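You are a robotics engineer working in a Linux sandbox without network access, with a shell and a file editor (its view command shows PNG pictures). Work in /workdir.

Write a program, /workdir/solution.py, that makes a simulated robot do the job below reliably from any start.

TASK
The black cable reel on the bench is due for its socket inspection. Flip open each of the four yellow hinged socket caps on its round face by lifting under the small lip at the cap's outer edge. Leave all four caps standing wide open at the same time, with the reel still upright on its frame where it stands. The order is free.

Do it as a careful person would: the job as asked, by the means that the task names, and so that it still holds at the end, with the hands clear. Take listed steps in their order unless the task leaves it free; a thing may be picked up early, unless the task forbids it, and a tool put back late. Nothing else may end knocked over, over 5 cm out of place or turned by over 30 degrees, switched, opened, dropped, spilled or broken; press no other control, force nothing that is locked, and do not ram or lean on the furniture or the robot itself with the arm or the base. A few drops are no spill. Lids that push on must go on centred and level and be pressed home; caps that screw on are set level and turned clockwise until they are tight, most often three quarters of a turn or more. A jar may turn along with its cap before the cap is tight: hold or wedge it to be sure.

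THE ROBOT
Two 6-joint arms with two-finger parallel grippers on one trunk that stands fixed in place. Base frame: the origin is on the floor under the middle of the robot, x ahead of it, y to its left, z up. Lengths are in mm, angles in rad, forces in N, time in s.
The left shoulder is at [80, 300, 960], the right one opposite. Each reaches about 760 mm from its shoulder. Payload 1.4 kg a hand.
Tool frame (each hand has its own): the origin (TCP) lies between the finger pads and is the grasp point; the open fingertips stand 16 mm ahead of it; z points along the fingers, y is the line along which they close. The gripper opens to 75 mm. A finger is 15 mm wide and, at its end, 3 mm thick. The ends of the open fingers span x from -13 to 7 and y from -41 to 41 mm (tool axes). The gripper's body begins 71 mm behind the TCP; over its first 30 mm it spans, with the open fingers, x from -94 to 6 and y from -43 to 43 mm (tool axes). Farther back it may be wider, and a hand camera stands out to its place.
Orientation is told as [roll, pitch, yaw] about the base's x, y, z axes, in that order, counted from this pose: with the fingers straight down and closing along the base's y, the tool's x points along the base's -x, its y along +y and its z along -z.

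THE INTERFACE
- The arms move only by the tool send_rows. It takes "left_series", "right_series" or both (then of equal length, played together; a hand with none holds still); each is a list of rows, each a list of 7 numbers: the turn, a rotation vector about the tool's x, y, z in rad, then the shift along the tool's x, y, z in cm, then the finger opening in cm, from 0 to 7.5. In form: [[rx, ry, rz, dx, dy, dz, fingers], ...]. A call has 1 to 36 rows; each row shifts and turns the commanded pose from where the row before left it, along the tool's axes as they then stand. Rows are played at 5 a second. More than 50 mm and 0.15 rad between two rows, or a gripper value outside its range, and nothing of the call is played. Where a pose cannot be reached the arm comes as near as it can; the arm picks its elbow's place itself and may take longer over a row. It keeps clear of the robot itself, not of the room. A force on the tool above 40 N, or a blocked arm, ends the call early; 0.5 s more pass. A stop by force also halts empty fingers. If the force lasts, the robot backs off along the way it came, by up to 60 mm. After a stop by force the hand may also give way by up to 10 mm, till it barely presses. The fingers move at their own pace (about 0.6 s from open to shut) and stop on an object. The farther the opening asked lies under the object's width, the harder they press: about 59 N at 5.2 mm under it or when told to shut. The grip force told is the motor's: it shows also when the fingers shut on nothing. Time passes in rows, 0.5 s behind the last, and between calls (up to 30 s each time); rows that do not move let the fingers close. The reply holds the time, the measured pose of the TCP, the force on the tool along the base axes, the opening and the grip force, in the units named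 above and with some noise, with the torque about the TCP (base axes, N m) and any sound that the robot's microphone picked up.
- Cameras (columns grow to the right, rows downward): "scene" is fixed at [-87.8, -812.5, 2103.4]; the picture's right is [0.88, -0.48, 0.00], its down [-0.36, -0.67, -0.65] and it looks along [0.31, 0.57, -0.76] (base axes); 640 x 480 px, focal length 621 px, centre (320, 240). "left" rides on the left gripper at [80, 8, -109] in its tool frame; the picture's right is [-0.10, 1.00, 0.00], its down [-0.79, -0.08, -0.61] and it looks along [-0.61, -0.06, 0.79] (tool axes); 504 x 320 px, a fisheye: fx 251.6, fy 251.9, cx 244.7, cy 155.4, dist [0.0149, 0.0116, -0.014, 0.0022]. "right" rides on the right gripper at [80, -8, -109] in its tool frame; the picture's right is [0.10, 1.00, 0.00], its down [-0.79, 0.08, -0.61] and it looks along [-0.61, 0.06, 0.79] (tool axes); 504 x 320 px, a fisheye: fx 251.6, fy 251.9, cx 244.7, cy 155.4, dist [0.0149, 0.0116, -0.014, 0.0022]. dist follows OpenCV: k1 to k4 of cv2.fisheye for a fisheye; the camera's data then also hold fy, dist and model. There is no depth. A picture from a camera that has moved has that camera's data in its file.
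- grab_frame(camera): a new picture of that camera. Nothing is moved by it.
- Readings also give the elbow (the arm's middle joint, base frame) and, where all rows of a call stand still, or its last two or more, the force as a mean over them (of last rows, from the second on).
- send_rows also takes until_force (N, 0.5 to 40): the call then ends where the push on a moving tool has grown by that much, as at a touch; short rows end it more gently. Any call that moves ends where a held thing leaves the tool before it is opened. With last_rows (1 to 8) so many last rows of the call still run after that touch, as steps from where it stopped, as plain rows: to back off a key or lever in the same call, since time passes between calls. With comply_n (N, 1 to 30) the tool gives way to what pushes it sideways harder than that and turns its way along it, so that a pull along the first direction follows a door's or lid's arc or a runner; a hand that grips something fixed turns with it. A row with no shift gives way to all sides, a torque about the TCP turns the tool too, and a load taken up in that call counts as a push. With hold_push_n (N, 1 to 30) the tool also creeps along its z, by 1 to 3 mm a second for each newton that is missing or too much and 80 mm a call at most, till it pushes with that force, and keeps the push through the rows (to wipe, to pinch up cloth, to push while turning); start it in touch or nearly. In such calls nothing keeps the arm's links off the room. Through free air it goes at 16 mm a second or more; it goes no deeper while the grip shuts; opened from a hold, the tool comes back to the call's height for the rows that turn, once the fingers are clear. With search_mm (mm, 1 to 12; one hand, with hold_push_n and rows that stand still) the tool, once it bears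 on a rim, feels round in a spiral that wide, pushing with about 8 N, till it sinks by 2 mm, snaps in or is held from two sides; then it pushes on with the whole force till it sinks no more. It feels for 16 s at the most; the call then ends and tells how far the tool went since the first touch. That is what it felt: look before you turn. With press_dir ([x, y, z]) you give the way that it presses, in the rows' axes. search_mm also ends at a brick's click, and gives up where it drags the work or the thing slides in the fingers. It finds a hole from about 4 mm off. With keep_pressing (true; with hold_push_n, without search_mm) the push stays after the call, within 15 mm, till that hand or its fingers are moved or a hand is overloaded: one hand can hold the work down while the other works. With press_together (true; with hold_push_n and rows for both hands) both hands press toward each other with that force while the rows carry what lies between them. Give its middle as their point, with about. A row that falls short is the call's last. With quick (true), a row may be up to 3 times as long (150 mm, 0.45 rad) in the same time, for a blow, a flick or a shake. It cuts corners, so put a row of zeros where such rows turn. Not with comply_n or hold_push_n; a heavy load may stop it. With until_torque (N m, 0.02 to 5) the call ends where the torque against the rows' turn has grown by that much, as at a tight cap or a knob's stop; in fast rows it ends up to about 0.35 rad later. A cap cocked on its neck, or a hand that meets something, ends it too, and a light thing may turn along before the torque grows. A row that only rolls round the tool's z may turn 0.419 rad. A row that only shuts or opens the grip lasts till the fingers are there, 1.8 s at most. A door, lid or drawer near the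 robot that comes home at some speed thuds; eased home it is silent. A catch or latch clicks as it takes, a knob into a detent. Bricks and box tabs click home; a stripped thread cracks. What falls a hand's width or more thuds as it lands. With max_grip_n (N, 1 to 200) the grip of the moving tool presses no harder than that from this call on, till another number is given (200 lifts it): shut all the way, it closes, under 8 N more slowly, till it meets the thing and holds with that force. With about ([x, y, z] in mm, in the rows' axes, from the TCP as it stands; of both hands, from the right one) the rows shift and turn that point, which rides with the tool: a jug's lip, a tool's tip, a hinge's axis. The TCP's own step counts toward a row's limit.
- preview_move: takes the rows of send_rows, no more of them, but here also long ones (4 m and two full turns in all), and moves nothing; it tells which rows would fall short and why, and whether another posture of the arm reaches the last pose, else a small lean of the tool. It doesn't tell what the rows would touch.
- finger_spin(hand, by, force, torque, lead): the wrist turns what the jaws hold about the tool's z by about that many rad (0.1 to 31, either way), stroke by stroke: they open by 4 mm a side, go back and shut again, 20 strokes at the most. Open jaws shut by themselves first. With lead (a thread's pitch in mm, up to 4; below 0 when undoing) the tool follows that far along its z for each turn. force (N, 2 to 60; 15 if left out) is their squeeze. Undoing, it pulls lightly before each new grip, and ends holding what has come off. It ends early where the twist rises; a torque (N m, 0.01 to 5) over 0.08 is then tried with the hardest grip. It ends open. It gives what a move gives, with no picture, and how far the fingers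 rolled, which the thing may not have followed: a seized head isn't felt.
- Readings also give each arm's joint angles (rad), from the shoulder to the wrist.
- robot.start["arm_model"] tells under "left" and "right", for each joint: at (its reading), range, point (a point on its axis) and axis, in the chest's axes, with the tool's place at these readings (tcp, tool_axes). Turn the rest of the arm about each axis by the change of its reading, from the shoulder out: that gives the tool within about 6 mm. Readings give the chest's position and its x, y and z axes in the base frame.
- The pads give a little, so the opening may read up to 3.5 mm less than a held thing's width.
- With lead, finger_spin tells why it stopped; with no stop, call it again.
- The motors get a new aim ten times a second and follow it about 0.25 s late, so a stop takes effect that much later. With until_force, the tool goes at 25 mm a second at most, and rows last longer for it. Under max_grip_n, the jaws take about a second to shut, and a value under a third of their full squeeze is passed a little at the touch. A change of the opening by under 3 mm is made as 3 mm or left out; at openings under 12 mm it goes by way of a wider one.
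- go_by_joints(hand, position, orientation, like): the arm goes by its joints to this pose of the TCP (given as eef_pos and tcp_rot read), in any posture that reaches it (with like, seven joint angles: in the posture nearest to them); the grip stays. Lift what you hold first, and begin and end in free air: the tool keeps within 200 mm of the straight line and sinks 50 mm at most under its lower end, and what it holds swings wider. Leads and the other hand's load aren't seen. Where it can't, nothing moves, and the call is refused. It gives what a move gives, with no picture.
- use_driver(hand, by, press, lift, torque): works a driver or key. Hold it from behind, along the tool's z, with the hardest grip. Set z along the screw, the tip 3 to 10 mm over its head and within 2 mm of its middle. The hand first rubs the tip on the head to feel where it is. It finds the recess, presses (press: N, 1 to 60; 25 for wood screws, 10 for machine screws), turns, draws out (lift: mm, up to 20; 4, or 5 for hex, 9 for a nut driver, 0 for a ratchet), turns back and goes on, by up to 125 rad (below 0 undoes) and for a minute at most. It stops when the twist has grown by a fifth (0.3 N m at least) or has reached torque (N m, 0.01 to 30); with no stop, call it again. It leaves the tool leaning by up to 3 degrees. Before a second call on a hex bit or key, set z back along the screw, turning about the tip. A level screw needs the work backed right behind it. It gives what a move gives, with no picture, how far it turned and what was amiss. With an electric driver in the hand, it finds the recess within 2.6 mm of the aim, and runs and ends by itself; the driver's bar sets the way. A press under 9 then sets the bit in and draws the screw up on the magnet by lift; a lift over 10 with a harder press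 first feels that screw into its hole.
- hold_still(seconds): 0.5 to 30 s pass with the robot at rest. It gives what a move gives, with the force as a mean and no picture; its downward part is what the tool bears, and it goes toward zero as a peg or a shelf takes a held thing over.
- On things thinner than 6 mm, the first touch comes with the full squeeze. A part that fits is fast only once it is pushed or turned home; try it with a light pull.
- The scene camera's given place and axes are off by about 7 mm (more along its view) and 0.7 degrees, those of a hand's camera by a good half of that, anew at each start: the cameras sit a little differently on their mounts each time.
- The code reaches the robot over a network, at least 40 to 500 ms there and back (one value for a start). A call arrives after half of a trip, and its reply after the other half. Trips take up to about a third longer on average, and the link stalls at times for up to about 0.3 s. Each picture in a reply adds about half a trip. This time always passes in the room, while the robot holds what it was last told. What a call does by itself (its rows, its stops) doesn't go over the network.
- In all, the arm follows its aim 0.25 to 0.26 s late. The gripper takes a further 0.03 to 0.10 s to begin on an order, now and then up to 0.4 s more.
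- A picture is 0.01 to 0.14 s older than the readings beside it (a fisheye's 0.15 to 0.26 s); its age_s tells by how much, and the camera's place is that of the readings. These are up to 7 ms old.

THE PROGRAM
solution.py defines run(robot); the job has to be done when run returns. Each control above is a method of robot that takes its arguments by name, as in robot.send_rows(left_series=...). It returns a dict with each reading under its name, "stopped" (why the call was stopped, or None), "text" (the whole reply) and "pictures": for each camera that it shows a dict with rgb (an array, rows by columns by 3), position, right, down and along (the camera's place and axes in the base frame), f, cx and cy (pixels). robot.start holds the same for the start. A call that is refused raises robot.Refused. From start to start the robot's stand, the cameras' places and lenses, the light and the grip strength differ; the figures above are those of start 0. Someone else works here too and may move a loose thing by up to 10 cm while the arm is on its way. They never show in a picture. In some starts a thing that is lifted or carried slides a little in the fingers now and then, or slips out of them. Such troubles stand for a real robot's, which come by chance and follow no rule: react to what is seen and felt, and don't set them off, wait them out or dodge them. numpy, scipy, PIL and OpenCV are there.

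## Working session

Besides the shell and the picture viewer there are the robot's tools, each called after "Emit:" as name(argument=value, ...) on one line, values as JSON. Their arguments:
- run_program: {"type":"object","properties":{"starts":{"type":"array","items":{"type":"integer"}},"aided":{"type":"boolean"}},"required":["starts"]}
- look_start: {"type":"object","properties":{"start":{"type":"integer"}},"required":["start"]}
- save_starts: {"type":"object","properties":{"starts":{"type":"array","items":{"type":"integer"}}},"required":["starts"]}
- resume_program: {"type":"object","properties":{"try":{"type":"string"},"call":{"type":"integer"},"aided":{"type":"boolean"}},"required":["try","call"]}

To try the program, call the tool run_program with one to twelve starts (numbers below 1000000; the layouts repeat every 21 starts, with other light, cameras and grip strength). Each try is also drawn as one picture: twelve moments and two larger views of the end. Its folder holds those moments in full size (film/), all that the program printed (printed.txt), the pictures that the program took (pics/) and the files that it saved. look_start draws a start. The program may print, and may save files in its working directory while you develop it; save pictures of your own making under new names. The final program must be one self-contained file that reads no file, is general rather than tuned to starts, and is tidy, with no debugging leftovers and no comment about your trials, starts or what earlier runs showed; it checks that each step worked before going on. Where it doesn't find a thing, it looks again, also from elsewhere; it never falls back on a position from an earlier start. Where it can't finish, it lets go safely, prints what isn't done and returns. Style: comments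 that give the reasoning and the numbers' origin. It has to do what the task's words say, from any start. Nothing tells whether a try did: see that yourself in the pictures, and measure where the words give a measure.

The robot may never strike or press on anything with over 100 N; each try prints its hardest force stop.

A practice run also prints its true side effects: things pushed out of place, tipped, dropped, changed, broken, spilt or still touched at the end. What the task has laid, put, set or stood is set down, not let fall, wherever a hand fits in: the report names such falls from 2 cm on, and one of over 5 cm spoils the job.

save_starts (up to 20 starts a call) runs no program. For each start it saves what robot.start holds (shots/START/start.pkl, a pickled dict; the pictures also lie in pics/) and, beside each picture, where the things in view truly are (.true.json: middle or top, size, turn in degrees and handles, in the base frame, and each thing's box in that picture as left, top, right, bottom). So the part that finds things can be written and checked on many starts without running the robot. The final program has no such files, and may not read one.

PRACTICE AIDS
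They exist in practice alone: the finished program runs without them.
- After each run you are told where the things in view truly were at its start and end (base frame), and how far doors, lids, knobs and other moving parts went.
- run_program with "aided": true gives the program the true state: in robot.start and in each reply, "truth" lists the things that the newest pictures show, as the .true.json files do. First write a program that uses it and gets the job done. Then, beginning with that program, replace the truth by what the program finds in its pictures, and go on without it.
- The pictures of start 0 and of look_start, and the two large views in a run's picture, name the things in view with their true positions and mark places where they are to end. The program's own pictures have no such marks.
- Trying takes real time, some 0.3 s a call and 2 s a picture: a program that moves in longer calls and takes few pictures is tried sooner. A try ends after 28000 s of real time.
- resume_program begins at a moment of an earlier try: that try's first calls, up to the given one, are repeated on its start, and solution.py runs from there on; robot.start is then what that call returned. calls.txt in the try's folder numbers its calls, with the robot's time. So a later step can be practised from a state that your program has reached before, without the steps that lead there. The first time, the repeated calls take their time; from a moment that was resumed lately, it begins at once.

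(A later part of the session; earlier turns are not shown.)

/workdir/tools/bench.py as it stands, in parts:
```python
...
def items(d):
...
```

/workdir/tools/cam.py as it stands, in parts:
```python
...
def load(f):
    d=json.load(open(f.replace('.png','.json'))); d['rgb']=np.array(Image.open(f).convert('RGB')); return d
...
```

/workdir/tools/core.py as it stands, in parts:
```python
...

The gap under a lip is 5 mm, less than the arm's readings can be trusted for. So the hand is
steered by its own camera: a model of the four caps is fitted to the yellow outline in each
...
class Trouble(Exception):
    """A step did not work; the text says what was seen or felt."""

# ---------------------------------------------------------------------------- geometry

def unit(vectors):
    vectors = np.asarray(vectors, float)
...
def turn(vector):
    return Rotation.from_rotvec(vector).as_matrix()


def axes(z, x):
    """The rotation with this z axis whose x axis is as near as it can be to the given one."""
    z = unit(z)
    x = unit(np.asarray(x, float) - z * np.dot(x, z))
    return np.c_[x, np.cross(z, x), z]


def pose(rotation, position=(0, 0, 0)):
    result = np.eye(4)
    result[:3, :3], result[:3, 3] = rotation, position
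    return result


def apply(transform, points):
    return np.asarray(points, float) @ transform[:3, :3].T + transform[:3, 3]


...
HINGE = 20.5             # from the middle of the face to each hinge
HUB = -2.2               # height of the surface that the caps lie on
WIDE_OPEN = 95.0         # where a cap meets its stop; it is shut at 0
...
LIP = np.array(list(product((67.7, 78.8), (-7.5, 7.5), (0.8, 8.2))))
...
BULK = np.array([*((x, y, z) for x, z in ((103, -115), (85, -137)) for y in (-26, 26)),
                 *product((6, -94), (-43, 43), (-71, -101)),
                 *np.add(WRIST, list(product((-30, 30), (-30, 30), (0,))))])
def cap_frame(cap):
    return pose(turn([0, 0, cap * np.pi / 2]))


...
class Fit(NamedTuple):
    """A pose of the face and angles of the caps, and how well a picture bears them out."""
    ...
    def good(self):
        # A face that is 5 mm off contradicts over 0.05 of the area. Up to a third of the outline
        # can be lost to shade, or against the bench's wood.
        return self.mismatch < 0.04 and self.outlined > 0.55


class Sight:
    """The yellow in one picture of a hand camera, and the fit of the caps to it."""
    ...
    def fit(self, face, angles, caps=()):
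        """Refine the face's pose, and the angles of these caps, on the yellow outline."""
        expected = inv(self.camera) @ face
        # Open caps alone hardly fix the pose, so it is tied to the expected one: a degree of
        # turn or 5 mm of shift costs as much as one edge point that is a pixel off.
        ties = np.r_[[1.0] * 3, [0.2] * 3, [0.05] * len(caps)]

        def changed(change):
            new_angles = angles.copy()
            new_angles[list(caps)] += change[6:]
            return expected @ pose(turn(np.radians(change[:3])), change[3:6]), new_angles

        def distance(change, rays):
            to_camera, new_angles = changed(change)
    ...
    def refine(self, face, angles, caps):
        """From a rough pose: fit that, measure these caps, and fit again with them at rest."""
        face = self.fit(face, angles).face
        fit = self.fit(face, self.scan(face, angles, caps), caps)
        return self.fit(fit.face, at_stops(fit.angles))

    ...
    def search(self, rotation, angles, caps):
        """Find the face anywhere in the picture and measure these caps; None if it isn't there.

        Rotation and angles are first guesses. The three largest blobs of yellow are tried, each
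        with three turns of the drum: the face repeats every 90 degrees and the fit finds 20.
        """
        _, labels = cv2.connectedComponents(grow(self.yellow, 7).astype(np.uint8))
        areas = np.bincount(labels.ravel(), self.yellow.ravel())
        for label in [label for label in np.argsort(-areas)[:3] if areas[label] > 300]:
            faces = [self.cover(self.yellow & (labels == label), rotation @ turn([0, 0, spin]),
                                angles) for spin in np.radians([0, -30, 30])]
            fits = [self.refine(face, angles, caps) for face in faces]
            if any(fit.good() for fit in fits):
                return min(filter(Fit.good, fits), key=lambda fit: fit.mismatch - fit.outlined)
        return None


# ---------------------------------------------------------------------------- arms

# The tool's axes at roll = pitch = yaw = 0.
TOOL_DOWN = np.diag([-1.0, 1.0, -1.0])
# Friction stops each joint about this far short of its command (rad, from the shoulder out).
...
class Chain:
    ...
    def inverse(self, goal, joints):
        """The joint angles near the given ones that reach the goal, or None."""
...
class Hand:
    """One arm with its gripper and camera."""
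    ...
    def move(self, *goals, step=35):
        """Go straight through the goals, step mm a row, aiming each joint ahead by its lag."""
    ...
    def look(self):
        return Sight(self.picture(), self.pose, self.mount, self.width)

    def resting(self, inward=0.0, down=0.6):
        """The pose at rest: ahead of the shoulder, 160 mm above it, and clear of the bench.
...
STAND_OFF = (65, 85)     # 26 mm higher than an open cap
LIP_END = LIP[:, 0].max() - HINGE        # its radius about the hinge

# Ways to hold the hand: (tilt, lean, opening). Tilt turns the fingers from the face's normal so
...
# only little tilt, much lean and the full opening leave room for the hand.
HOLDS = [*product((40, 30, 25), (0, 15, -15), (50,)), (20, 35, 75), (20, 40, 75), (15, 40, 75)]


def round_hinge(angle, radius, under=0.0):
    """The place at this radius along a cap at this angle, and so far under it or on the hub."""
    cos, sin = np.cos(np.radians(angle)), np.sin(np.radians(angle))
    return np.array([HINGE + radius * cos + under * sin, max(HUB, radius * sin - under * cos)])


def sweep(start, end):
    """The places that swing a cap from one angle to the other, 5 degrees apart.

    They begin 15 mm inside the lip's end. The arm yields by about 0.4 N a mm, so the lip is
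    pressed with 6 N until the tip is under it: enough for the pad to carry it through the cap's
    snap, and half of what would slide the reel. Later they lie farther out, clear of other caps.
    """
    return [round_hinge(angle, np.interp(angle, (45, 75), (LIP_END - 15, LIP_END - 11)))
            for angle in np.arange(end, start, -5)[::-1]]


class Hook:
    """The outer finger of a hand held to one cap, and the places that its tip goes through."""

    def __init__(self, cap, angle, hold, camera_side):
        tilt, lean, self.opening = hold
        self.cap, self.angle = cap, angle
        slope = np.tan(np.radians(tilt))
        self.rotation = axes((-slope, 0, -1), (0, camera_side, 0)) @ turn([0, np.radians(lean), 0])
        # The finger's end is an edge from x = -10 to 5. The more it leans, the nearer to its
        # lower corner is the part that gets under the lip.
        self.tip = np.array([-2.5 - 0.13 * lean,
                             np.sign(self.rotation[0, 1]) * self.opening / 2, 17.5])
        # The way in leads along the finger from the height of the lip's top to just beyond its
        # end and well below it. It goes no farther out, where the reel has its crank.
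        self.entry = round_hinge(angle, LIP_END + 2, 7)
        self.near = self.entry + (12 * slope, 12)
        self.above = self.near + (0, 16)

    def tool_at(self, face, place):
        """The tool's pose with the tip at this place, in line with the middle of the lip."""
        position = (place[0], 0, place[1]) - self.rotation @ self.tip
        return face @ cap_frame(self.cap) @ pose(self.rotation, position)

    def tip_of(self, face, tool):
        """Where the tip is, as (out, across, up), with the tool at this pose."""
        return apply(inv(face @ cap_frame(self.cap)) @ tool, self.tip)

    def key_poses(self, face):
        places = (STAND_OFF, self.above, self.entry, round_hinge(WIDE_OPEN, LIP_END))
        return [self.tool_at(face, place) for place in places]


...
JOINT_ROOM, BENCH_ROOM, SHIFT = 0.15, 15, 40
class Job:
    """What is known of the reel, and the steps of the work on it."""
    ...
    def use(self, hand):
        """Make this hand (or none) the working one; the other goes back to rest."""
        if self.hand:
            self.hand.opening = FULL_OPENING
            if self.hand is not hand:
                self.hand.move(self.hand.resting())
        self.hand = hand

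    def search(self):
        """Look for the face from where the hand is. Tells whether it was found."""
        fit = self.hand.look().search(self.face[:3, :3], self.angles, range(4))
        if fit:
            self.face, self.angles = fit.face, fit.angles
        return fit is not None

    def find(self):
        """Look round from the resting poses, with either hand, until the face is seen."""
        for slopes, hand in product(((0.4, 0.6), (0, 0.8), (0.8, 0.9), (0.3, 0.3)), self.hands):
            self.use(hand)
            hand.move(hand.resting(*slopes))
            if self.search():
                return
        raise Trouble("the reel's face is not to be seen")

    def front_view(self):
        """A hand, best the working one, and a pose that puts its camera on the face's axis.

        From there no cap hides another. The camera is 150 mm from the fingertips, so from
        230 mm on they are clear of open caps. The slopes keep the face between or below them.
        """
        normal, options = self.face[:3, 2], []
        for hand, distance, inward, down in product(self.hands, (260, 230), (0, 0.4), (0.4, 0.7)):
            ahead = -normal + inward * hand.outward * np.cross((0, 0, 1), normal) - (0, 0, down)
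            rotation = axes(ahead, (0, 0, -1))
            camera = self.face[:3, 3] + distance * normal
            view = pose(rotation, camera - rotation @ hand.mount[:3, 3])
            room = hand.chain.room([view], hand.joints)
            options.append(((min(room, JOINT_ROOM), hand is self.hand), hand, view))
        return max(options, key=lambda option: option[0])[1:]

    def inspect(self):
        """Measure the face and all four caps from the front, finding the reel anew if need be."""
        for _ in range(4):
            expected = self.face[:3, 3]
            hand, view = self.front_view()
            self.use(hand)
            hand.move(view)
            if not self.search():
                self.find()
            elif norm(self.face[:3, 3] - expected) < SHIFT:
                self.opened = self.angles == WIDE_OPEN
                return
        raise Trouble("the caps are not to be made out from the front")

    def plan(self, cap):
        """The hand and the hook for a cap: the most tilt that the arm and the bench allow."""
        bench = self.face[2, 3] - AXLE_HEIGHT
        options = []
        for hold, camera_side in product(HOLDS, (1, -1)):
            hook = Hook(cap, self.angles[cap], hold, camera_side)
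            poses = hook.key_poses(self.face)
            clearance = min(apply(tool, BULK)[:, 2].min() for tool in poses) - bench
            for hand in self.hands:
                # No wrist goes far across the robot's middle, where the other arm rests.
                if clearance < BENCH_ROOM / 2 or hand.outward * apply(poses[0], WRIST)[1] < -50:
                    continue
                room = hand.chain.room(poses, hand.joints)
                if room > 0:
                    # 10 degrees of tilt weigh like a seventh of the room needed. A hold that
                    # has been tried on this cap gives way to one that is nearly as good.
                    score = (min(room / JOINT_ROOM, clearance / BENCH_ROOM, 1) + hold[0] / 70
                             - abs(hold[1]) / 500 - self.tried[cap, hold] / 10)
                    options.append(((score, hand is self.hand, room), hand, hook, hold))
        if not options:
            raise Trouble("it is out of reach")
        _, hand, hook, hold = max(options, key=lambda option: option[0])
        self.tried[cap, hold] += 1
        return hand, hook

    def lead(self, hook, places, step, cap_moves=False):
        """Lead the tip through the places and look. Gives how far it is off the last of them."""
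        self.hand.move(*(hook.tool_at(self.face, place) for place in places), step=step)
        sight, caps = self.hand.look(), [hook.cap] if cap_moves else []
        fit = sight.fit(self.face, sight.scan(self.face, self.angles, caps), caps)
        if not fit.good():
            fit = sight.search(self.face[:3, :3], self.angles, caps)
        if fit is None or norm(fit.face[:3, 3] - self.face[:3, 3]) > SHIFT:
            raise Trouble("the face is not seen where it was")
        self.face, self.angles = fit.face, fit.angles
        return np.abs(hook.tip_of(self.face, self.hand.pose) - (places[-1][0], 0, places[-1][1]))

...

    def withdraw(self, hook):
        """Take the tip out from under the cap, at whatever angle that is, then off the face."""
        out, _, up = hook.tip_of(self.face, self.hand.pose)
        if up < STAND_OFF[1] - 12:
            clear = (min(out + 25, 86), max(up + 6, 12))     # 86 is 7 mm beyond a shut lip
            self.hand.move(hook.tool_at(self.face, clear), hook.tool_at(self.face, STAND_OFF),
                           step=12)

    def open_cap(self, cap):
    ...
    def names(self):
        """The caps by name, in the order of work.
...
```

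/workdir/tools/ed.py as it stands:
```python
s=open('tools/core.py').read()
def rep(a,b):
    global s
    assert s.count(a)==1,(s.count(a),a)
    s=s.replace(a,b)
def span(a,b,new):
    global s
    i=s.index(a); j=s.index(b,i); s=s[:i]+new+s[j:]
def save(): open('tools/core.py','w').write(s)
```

```bash
cd /workdir && cat > /tmp/e.py <<'EOF'
import sys; sys.path.insert(0,'tools')
from ed import *
rep("The gap under a lip is 5 mm","The gap under a lip is 3 mm")
rep('''                return min(filter(Fit.good, fits), key=lambda fit: fit.mismatch - fit.outlined)
        return None
''','''                return min(filter(Fit.good, fits), key=lambda fit: fit.mismatch - fit.outlined)
        return None

    def track(self, face, angles, caps):
        """Like search, but looking first where the face is expected."""
        fit = self.refine(face, angles, caps)
        return fit if fit.good() else self.search(face[:3, :3], angles, caps)
''')
rep('''        # turn or 5 mm of shift costs as much as one edge point that is a pixel off.
''','''        # turn or 5 mm of shift costs as much as one edge point that is a pixel off. The tie is
        # stiffer in the coarse rounds, whose edges may still be matched wrongly.
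''')
span("def round_hinge","def sweep",'''def round_hinge(angle, radius, under=0.0):
    """The place at this radius along a cap at this angle, and so far under it or on the hub."""
    cos, sin = np.cos(np.radians(angle)), np.sin(np.radians(angle))
    return np.array([HINGE + radius * cos + under * sin, max(TOUCH, radius * sin - under * cos)])


def way_in(angle):
    """The places above, near and at the end of the lip of a cap at this angle.

    The last leg comes down steeply, from the height of the lip's top and 7 mm beyond its end,
    so that the tip lands close to the lip: its rubber pad hardly slides on the hub.
    """
    entry = round_hinge(angle, LIP_END + 1.5, 7)
    return entry + (6, 26), entry + (6, 10), entry


''')
rep('''LIP_END = LIP[:, 0].max() - HINGE        # its radius about the hinge
''','''# The tip is the inner edge of the finger's end. With the outer edge on the hub it is 1.5 mm up,
# and aimed 0.8 mm lower than that it touches lightly.
TOUCH = HUB + 1.5 - 0.8
LIP_END = LIP[:, 0].max() - HINGE        # its radius about the hinge
''')
rep("(0, 15, -15), (50,))","(0, 15, -15, 30), (50,))")
span("class Hook:","    def tool_at",'''class Hook:
    """The outer finger of a hand, held to one cap."""

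    def __init__(self, cap, hold, camera_side):
        tilt, lean, self.opening = hold
        self.cap = cap
        self.rotation = (axes((-np.tan(np.radians(tilt)), 0, -1), (0, camera_side, 0))
                         @ turn([0, np.radians(lean), 0]))
        # The finger's end is an edge from x = -10 to 5. The more it leans, the nearer to its
        # lower corner is the part that gets under the lip.
        self.tip = np.array([-2.5 - 0.13 * lean,
                             np.sign(self.rotation[0, 1]) * self.opening / 2, 17.5])

''')
span("    def key_poses","\n\n# ------",'''    def key_poses(self, face, angle):
        above, _, entry = way_in(angle)
        places = (STAND_OFF, above, entry, round_hinge(WIDE_OPEN, LIP_END))
        return [self.tool_at(face, place) for place in places]
''')
span("    def search(self):","    def front_view",'''    def find(self, hands, caps):
        """Look round from these hands' resting poses till the face is seen; measure these caps."""
        for slopes, hand in product(((0.4, 0.6), (0, 0.8), (0.8, 0.9), (0.3, 0.3)), hands):
            self.use(hand)
            hand.move(hand.resting(*slopes))
            fit = hand.look().search(self.face[:3, :3], self.angles, caps)
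            if fit:
                self.face, self.angles = fit.face, fit.angles
                return
        raise Trouble("the reel's face is not to be seen")

    def follow(self, caps):
        """Look at the face and measure these caps. Tells whether it is seen where it was."""
        fit = self.hand.look().track(self.face, self.angles, caps)
        if fit is None or norm(fit.face[:3, 3] - self.face[:3, 3]) > SHIFT:
            return False
        self.face, self.angles = fit.face, fit.angles
        return True

''')
span("    def front_view","    def plan(",'''    def front_view(self, rise):
        """A hand, best the working one, and a pose with its camera so far above the face's axis.

        From there no cap hides another. The camera is 150 mm from the fingertips, so from
        230 mm on they are clear of open caps. The slopes keep the face between or below them.
        """
        normal, options = self.face[:3, 2], []
        for hand, distance, inward, down in product(self.hands, (260, 230), (0, 0.4), (0.4, 0.7)):
            ahead = -normal + inward * hand.outward * np.cross((0, 0, 1), normal) - (0, 0, down)
            rotation = axes(ahead, (0, 0, -1))
            camera = self.face[:3, 3] + distance * normal + (0, 0, rise)
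            view = pose(rotation, camera - rotation @ hand.mount[:3, 3])
            room = hand.chain.room([view], hand.joints)
            options.append(((min(room, JOINT_ROOM), hand is self.hand), hand, view))
        return max(options, key=lambda option: option[0])[1:]

    def inspect(self):
        """Measure the face and all four caps from the front, finding the reel anew if need be."""
        for rise in (0, 20, 40, 60):         # each time from elsewhere, in case of glare
            hand, view = self.front_view(rise)
            self.use(hand)
            hand.move(view)
            if self.follow(range(4)):
                self.opened = self.angles == WIDE_OPEN
                return
            self.find(sorted(self.hands, key=lambda other: other is not hand), range(4))
        raise Trouble("the caps are not to be made out from the front")

''')
rep("""            hook = Hook(cap, self.angles[cap], hold, camera_side)
            poses = hook.key_poses(self.face)
""","""            hook = Hook(cap, hold, camera_side)
            poses = hook.key_poses(self.face, self.angles[cap])
""")
span("    def lead(self","    def withdraw",'''    def lead(self, hook, places, step):
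        """Lead the tip through the places, step mm a row."""
        self.hand.move(*(hook.tool_at(self.face, place) for place in places), step=step)

    def steer(self, hook, place, step):
        """Lead the tip to a place and look. Gives how far it is off: out, across and up."""
        self.lead(hook, [place], step)
        if not self.follow([hook.cap]):
            raise Trouble("the face is not seen where it was")
        return np.abs(hook.tip_of(self.face, self.hand.pose) - (place[0], 0, place[1]))

    def reach(self, hook, place, step, tolerance):
        """Steer the tip till it is at a place in free air."""
        if not any(self.steer(hook, place, step).max() < tolerance for _ in range(4)):
            raise Trouble("the fingertip does not come to its place")

    def enter(self, hook):
        """Bring the tip to the lip's end, in steps that get shorter and finer."""
        self.reach(hook, STAND_OFF, 35, 12)
        above, near, entry = way_in(self.angles[hook.cap])
        self.reach(hook, above, 20, 6)
        for _ in range(3):
            self.reach(hook, near, 8, 3.5)
            # Finger and lip are 15 mm wide and have to overlap well, and the tip must be about
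            # as low as the lip's underside.
            if np.all(self.steer(hook, entry, 5) < (6, 5, 3)):
                return
        raise Trouble("the fingertip does not get down beside the lip")

    def slide_under(self, hook):
        """Slide the tip in till it is at the lip.

        The pad can wedge on the hub, and more push would then only shove the reel. So the aim
        rises as it goes in: that takes the load off the pad and it slips on, still on the hub.
        """
        start = self.angles[hook.cap]
        for rise, depth in ((0, 9), (5, 11), (10, 13)):
            self.steer(hook, round_hinge(start + rise, LIP_END - depth, 1), 4)
            out, _, up = hook.tip_of(self.face, self.hand.pose)
            if np.hypot(out - HINGE, up) < LIP_END + 1.5:
                return
        raise Trouble("the fingertip does not get under the lip")

    def lift(self, hook):
        """Swing the cap up to its stop, checking on the way that it follows."""
        done = self.angles[hook.cap]
        for angle in np.arange(done + 30, WIDE_OPEN - 15, 30):
            self.lead(hook, sweep(done, angle), 5)
            self.angles[hook.cap] = done = angle
            # The soft arm lets the cap trail by up to 15 degrees; 5 more for measuring. If the
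            # look fails the sweep can go on, as it is in free air without the cap.
            if self.follow([hook.cap]) and self.angles[hook.cap] < angle - 20:
                raise Trouble("the cap does not follow the finger")
        # The tip is behind the cap's plate, and aimed 3 degrees past the stop it presses with 4 N.
        self.lead(hook, sweep(done, WIDE_OPEN + 3), 5)
        self.angles[hook.cap] = WIDE_OPEN    # a first guess for the inspection that follows

''')
rep('''            self.hand.move(hook.tool_at(self.face, clear), hook.tool_at(self.face, STAND_OFF),
                           step=12)
''','''            self.lead(hook, [clear, STAND_OFF], 12)
''')
rep('''        self.use(hand)
        hand.opening = hook.opening
''','''        if hand is not self.hand:
            self.find([hand], ())        # each arm's readings are off in a way of their own
        hand.opening = hook.opening
''')
rep("        self.find()\n        tries","        self.find(self.hands, range(4))\n        tries")
save()
EOF
python /tmp/e.py && cat > tools/shim.py <<'EOF'


# ======================================================= development logging only
import time as _time
np.set_printoptions(precision=1,suppress=True,linewidth=250)
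_LOG=open('log.txt','w'); _S={'truth':'','n':0,'clock':0,'force':None}
def _log(*a): print(f"{_S['clock']:6.1f}",*a,file=_LOG,flush=True)
def _truth(reply):
    d={t['name']:t for t in reply.get('truth',[])}
    if not d: return ''
    return 'TRUE '+str([d.get(f'cable reel {k} socket flap',{}).get('now') for k in ('first','fourth','third','second')]+[d.get('cable reel drum',{}).get('now')]+[d.get('cable reel',{}).get('centre')])
def _picture(self):
    g=self.robot.grab_frame(camera=self.side); _S['truth']=_truth(g); _S['n']+=1
    return g['pictures'][self.side]
Hand.picture=_picture
_read=Hand.read
def _read2(self,reply):
    _read(self,reply); _S['clock']=reply.get('clock',0); _S['force']=np.array(reply[self.side+'_wrist_force'])
    for l in reply.get('text','').split('\n'):
        if any(w in l for w in ('sound','short','click','thud','stopped','near as')): _log('   TEXT',l[:200])
Hand.read=_read2
_fm=fit_mount
def fit_mount(picture,grey,opening,mount):
    m,q=_fm(picture,grey,opening,mount); _log('mount',(inv(mount)@m)[:3,3],f'{q:.2f}'); return m,q
_ref=Sight.refine
def _ref2(self,*a):
    f=_ref(self,*a); _S['q']=f'{f.mismatch:.3f}/{f.outlined:.2f}'; _S.setdefault('qs',[]).append(_S['q']); return f
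Sight.refine=_ref2
_search=Sight.search
def _search2(self,r,a,c):
    _S['qs']=[]; t=_time.process_time(); f=_search(self,r,a,c)
    _log(f"SEARCH pic{_S['n']}",None if f is None else (f.face[:3,3],f.face[:3,0].round(2).tolist(),f.angles),*_S['qs'],_S['truth'],f'{_time.process_time()-t:.1f}s'); return f
Sight.search=_search2
_hi=Hook.__init__
def _hi2(self,cap,hold,cs): _hi(self,cap,hold,cs); self.hold=hold
Hook.__init__=_hi2
_plan=Job.plan
def _plan2(self,cap):
    h,k=_plan(self,cap); P=k.key_poses(self.face,self.angles[cap])
    _log(f'=== cap {cap} at {self.angles[cap]:.0f}',h.side,f'tilt {k.hold[0]} lean {k.hold[1]} cam {P[0][2,0]:.2f} room {h.chain.room(P,h.joints):.2f} clear {min(apply(p,BULK)[:,2].min() for p in P)-self.face[2,3]+152:.0f}'); return h,k
Job.plan=_plan2
_lead=Job.lead
def _lead2(self,hook,places,step):
    _S['lead']=(hook,places[-1]); _lead(self,hook,places,step)
Job.lead=_lead2
_follow=Job.follow
def _follow2(self,caps):
    old=self.face; ok=_follow(self,caps); tail=(f"q {_S['q']}",'' if ok else 'UNSEEN',self.angles,_S['truth'])
    if len(caps)==4: _log(f"FRONT pic{_S['n']}",self.hand.side,self.face[:3,3],self.face[:3,0].round(2).tolist(),*tail)
    else:
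        hook,place=_S['lead']; C=(self.face@cap_frame(hook.cap))[:3,:3]
        _log(f"pic{_S['n']} goal",np.array(place,float),'tip',hook.tip_of(self.face,self.hand.pose),'read',hook.tip_of(old,self.hand.pose),'F',C.T@_S['force'],*tail)
    return ok
Job.follow=_follow2
_wd=Job.withdraw
def _wd2(self,hook):
    C=(self.face@cap_frame(hook.cap))[:3,:3]
    _log('withdraw from',hook.tip_of(self.face,self.hand.pose),'F',C.T@_S['force']); _wd(self,hook)
Job.withdraw=_wd2
EOF
cat > tools/plan_test.py <<'EOF'
import sys,pickle,time; sys.path.insert(0,'tools')
from core import *
np.set_printoptions(precision=2,suppress=True,linewidth=200)
class R: start=pickle.load(open('shots/0/start.pkl','rb'))
_hi=Hook.__init__
def _hi2(self,cap,hold,cs): _hi(self,cap,hold,cs); self.hold=hold
Hook.__init__=_hi2
job=Job(R)
for h in job.hands:
    h.joints=h.chain.inverse(h.resting(),h.joints); h.pose=h.resting()
for x,y in [(571,80),(621,80),(671,80),(471,80),(761,80),(561,180),(561,-20),(661,180),(661,-20)]:
    job.face=pose(axes([-1,0,0],[0,-.264,.965]),(x,y,1045)); out=[]; job.tried.clear()
    job.hand=job.hands[0]; t=time.time()
    for name,cap in job.names().items():
        out.append('| '+name[0])
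        for _ in range(3):
            try:
                h,k=job.plan(cap); P=k.key_poses(job.face,0)
                out.append(f'{h.side[0]}{k.hold[0]},{k.hold[1]}{"d" if P[0][2,0]<0 else "u"}(r{h.chain.room(P,h.joints):.2f} c{min(apply(p,BULK)[:,2].min() for p in P)-893:.0f})')
            except Trouble as e: out.append('none')
    print(x,y,*out,f'{(time.time()-t)/12:.1f}s')
EOF
python tools/plan_test.py; cat tools/core.py tools/shim.py > solution.py
```

```text
571 80 | b l20,35d(r0.15 c19) l20,40d(r0.24 c22) l15,40d(r0.29 c36) | t l40,0d(r0.16 c169) l40,15d(r0.20 c175) l40,-15u(r0.16 c167) | l l40,0d(r0.33 c66) l40,15d(r0.31 c105) l40,-15d(r0.28 c33) | r r40,15d(r0.36 c36) r40,30d(r0.31 c73) r40,15d(r0.36 c36) 0.1s
621 80 | b l20,35d(r0.23 c19) l20,40d(r0.32 c22) l15,40d(r0.32 c36) | t l30,0d(r0.20 c151) l30,15d(r0.22 c156) l30,-15u(r0.19 c145) | l l40,0d(r0.31 c66) l40,-15d(r0.31 c33) l40,15d(r0.27 c105) | r r40,15d(r0.35 c36) r40,30d(r0.27 c73) r40,15d(r0.35 c36) 0.1s
671 80 | b l20,35d(r0.32 c19) l20,40d(r0.34 c22) l15,40d(r0.34 c36) | t l25,0d(r0.18 c141) l25,15d(r0.19 c147) l25,-15u(r0.16 c134) | l l40,0d(r0.29 c66) l40,-15d(r0.33 c33) l40,15d(r0.22 c105) | r r40,15d(r0.32 c36) r40,30d(r0.19 c73) r40,15d(r0.32 c36) 0.1s
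471 80 | b l15,40d(r0.20 c36) l15,40d(r0.20 c36) l15,40d(r0.20 c36) | t l40,0u(r0.19 c147) l40,-15u(r0.25 c167) l40,30u(r0.30 c169) | l l40,0d(r0.34 c66) l40,15d(r0.36 c105) l40,-15d(r0.23 c33) | r r40,15d(r0.33 c36) r40,30d(r0.35 c73) r40,15d(r0.33 c36) 0.1s
761 80 | b l20,35d(r0.27 c19) l20,40d(r0.22 c22) l15,40d(r0.21 c36) | t none none none | l l40,0d(r0.16 c66) l40,-15d(r0.28 c33) l40,0d(r0.16 c66) | r r25,0d(r0.25 c12) r25,0d(r0.25 c12) r30,0d(r0.26 c10) 0.1s
561 180 | b l20,40d(r0.18 c22) l15,40d(r0.22 c36) l20,40d(r0.18 c22) | t l40,0d(r0.25 c169) l40,15d(r0.26 c175) l40,-15u(r0.25 c167) | l l40,0d(r0.27 c66) l40,15d(r0.29 c105) l40,-15d(r0.21 c33) | r r40,15d(r0.35 c36) r40,30d(r0.26 c73) r40,15d(r0.35 c36) 0.1s
561 -20 | b l20,35d(r0.21 c19) l20,40d(r0.30 c22) l15,40d(r0.34 c36) | t r40,0d(r0.16 c169) r40,-15d(r0.25 c156) l40,30u(r0.15 c169) | l l40,0d(r0.35 c66) l40,-15d(r0.33 c33) l40,15d(r0.31 c105) | r r40,15d(r0.33 c36) r40,30d(r0.31 c73) r40,15d(r0.33 c36) 0.1s
661 180 | b l20,35d(r0.26 c19) l20,40d(r0.28 c22) l15,40d(r0.28 c36) | t l30,0d(r0.22 c151) l30,-15u(r0.22 c145) l30,15d(r0.21 c156) | l l40,0d(r0.26 c66) l40,-15d(r0.26 c33) l40,15d(r0.22 c105) | r r40,15d(r0.27 c36) r40,15d(r0.27 c36) r30,15d(r0.24 c41) 0.1s
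661 -20 | b l20,35d(r0.38 c19) l20,40d(r0.39 c22) l15,40d(r0.38 c36) | t r30,-15d(r0.20 c138) r25,-15d(r0.24 c128) r30,-15d(r0.20 c138) | l l40,0d(r0.30 c66) l40,-15d(r0.37 c33) l40,15d(r0.20 c105) | r r40,15d(r0.32 c36) r40,30d(r0.24 c73) r40,15d(r0.32 c36) 0.1s
```

Emit:
run_program(starts=[0,1,2], aided=true)

```text
start 0: the program ran to its end; ended at 157 s after 98 calls; force stops 0; side effects: none; picture: runs/011_start0/film.png
truly, at the start (base frame, mm): cable reel first socket flap middle [560.0, 68.0, 1096.0], turned to 0.1 degrees (shut 0.0, open 95.0); cable reel second socket flap middle [560.0, 36.0, 1041.0], turned to -0.0 degrees (shut 0.0, open 95.0); cable reel third socket flap middle [560.0, 91.0, 1009.0], turned to -0.0 degrees (shut 0.0, open 95.0); cable reel fourth socket flap middle [560.0, 123.0, 1064.0], turned to 0.0 degrees (shut 0.0, open 95.0); staple gun lever middle [288.0, -629.0, 914.0], turned to -0.0 degrees (shut 0.0, open 22.0); staple gun middle [359.0, -649.0, 914.0], turned -90.0 degrees; moulded foam insert middle [540.0, 535.0, 1006.0], turned -93.0 degrees; black-taped carton middle [545.0, 535.0, 980.0], turned -93.0 degrees; staple gun magazine slider middle [403.0, -753.0, 914.0], slid to 0.0 (shut 0.0, open 90.0); tall carton long front flap middle [344.0, 304.0, 653.0], turned to 96.0 degrees (shut 0.0, open 190.0); cable reel drum middle [637.0, 80.0, 1052.0], turned to 0.2 degrees (shut 0.0, open 360.0); black-taped carton long back flap middle [646.0, 530.0, 1079.0], turned to 42.0 degrees (shut 0.0, open 190.0); cable reel middle [643.0, 80.0, 1058.0], turned -90.0 degrees
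truly, at the end (base frame, mm): cable reel first socket flap middle [538.0, 75.0, 1069.0], turned to 95.0 degrees (shut 0.0, open 95.0); cable reel second socket flap middle [538.0, 64.0, 1048.0], turned to 95.0 degrees (shut 0.0, open 95.0); cable reel third socket flap middle [538.0, 85.0, 1035.0], turned to 91.1 degrees (shut 0.0, open 95.0); cable reel fourth socket flap middle [538.0, 96.0, 1057.0], turned to 95.0 degrees (shut 0.0, open 95.0); moulded foam insert middle [540.0, 535.0, 1006.0], turned -93.0 degrees; cable reel drum middle [639.0, 80.0, 1052.0], turned to 1.3 degrees (shut 0.0, open 360.0); black-taped carton middle [545.0, 535.0, 980.0], turned -93.0 degrees; black-taped carton long back flap middle [646.0, 530.0, 1079.0], turned to 42.0 degrees (shut 0.0, open 190.0); cable reel middle [644.0, 80.0, 1058.0], turned -90.0 degrees; stretch film dispenser middle [719.0, -287.0, 936.0], turned -52.0 degrees; staple gun middle [359.0, -649.0, 914.0], turned -90.0 degrees
truly, parts that move: cable reel first socket flap turns from 0 (shut) to 95 (open) degrees: 0.1 at the start, 0.1 to 95 on the way, 95 at the end; cable reel second socket flap turns from 0 (shut) to 95 (open) degrees: -0 at the start, -0 to 95 on the way, 95 at the end; cable reel third socket flap turns from 0 (shut) to 95 (open) degrees: -0 at the start, -0 to 95 on the way, 91.1 at the end; cable reel fourth socket flap turns from 0 (shut) to 95 (open) degrees: 0 at the start, 0 to 95 on the way, 95 at the end; staple gun lever turns from 0 (shut) to 22 (open) degrees: -0 at the start, -0 to -0 on the way, -0 at the end; staple gun magazine slider slides from 0 (shut) to 90 (open) mm: 0 at the start, 0 to 0 on the way, 0 at the end; tall carton long front flap turns from 0 (shut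) to 190 (open) degrees: 96 at the start, 96 to 96 on the way, 96 at the end; cable reel drum turns from 0 (shut) to 360 (open) degrees: 0.2 at the start, -0.1 to 1.6 on the way, 1.3 at the end
All four caps stand wide open.

start 1: the program ran to its end; ended at 192 s after 111 calls; force stops 0; side effects: none; picture: runs/011_start1/film.png
truly, at the start (base frame, mm): cable reel first socket flap middle [660.0, 68.0, 1096.0], turned to 0.1 degrees (shut 0.0, open 95.0); cable reel second socket flap middle [660.0, 36.0, 1041.0], turned to -0.0 degrees (shut 0.0, open 95.0); cable reel third socket flap middle [660.0, 91.0, 1009.0], turned to -0.0 degrees (shut 0.0, open 95.0); cable reel fourth socket flap middle [660.0, 123.0, 1064.0], turned to 0.0 degrees (shut 0.0, open 95.0); tall carton long front flap middle [444.0, 304.0, 653.0], turned to 96.0 degrees (shut 0.0, open 190.0); staple gun lever middle [388.0, -629.0, 914.0], turned to -0.0 degrees (shut 0.0, open 22.0); paper roll stand far brake knob middle [246.0, 501.0, 605.0], turned to -0.0 degrees (shut 0.0, open 120.0); staple gun middle [459.0, -649.0, 914.0], turned -90.0 degrees; paper roll stand tear bar middle [20.0, 552.0, 754.0], turned to -0.0 degrees (shut 0.0, open 18.0); moulded foam insert middle [640.0, 535.0, 1006.0], turned -93.0 degrees; tall carton short right flap middle [608.0, 200.0, 618.0], turned to 61.7 degrees (shut 0.0, open 190.0); black-taped carton middle [645.0, 535.0, 980.0], turned -93.0 degrees
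truly, at the end (base frame, mm): cable reel first socket flap middle [638.0, 75.0, 1069.0], turned to 95.0 degrees (shut 0.0, open 95.0); cable reel second socket flap middle [637.0, 64.0, 1048.0], turned to 95.0 degrees (shut 0.0, open 95.0); cable reel third socket flap middle [637.0, 85.0, 1034.0], turned to 90.0 degrees (shut 0.0, open 95.0); cable reel fourth socket flap middle [638.0, 96.0, 1057.0], turned to 95.0 degrees (shut 0.0, open 95.0); staple gun lever middle [388.0, -629.0, 914.0], turned to -0.0 degrees (shut 0.0, open 22.0); moulded foam insert middle [640.0, 535.0, 1006.0], turned -93.0 degrees; black-taped carton middle [645.0, 535.0, 980.0], turned -93.0 degrees; staple gun middle [459.0, -649.0, 914.0], turned -90.0 degrees
truly, parts that move: cable reel first socket flap turns from 0 (shut) to 95 (open) degrees: 0.1 at the start, 0.1 to 95 on the way, 95 at the end; cable reel second socket flap turns from 0 (shut) to 95 (open) degrees: -0 at the start, -0 to 95 on the way, 95 at the end; cable reel third socket flap turns from 0 (shut) to 95 (open) degrees: -0 at the start, -0 to 95 on the way, 90 at the end; cable reel fourth socket flap turns from 0 (shut) to 95 (open) degrees: 0 at the start, 0 to 95 on the way, 95 at the end; tall carton long front flap turns from 0 (shut) to 190 (open) degrees: 96 at the start, 96 to 96 on the way, 96 at the end; staple gun lever turns from 0 (shut) to 22 (open) degrees: -0 at the start, -0 to -0 on the way, -0 at the end; paper roll stand far brake knob turns from 0 (shut) to 120 (open) degrees: -0 at the start, -0 to -0 on the way, -0 at the end; paper roll stand tear bar turns from 0 (shut) to 18 (open) degrees: -0 at the start, -0 to -0 on the way, -0 at the end
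Cannot go on: the way is out of the left arm's reach.
Caps not seen wide open: right.

start 2: the program ran to its end; ended at 175 s after 109 calls; force stops 0; side effects: none; picture: runs/011_start2/film.png
truly, at the start (base frame, mm): cable reel first socket flap middle [610.0, 68.0, 1096.0], turned to 0.1 degrees (shut 0.0, open 95.0); cable reel second socket flap middle [610.0, 36.0, 1041.0], turned to -0.0 degrees (shut 0.0, open 95.0); cable reel third socket flap middle [610.0, 91.0, 1009.0], turned to -0.0 degrees (shut 0.0, open 95.0); cable reel fourth socket flap middle [610.0, 123.0, 1064.0], turned to 0.0 degrees (shut 0.0, open 95.0); tall carton long front flap middle [394.0, 304.0, 653.0], turned to 96.0 degrees (shut 0.0, open 190.0); staple gun middle [409.0, -649.0, 914.0], turned -90.0 degrees; paper roll stand far brake knob middle [196.0, 501.0, 605.0], turned to -0.0 degrees (shut 0.0, open 120.0); moulded foam insert middle [590.0, 535.0, 1006.0], turned -93.0 degrees; black-taped carton middle [595.0, 535.0, 980.0], turned -93.0 degrees; tall carton short right flap middle [558.0, 200.0, 618.0], turned to 61.7 degrees (shut 0.0, open 190.0); paper roll stand tear bar middle [-30.0, 552.0, 754.0], turned to -0.0 degrees (shut 0.0, open 18.0); stretch film dispenser middle [769.0, -287.0, 936.0], turned -52.0 degrees
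truly, at the end (base frame, mm): cable reel first socket flap middle [589.0, 75.0, 1069.0], turned to 95.0 degrees (shut 0.0, open 95.0); cable reel second socket flap middle [588.0, 64.0, 1048.0], turned to 95.0 degrees (shut 0.0, open 95.0); cable reel third socket flap middle [588.0, 86.0, 1033.0], turned to 87.9 degrees (shut 0.0, open 95.0); cable reel fourth socket flap middle [589.0, 97.0, 1057.0], turned to 95.0 degrees (shut 0.0, open 95.0); moulded foam insert middle [590.0, 535.0, 1006.0], turned -93.0 degrees; black-taped carton middle [595.0, 535.0, 980.0], turned -93.0 degrees; staple gun middle [409.0, -649.0, 914.0], turned -90.0 degrees; cable reel drum middle [689.0, 80.0, 1052.0], turned to 1.7 degrees (shut 0.0, open 360.0); black-taped carton long back flap middle [696.0, 530.0, 1079.0], turned to 42.0 degrees (shut 0.0, open 190.0); stretch film dispenser middle [769.0, -287.0, 936.0], turned -52.0 degrees
truly, parts that move: cable reel first socket flap turns from 0 (shut) to 95 (open) degrees: 0.1 at the start, 0 to 95 on the way, 95 at the end; cable reel second socket flap turns from 0 (shut) to 95 (open) degrees: -0 at the start, -0 to 95 on the way, 95 at the end; cable reel third socket flap turns from 0 (shut) to 95 (open) degrees: -0 at the start, -0 to 95 on the way, 87.9 at the end; cable reel fourth socket flap turns from 0 (shut) to 95 (open) degrees: 0 at the start, 0 to 95 on the way, 95 at the end; tall carton long front flap turns from 0 (shut) to 190 (open) degrees: 96 at the start, 96 to 96 on the way, 96 at the end; paper roll stand far brake knob turns from 0 (shut) to 120 (open) degrees: -0 at the start, -0 to -0 on the way, -0 at the end; tall carton short right flap turns from 0 (shut) to 190 (open) degrees: 61.7 at the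 start, 61.7 to 61.7 on the way, 61.7 at the end; paper roll stand tear bar turns from 0 (shut) to 18 (open) degrees: -0 at the start, -0 to -0 on the way, -0 at the end
All four caps stand wide open.
```

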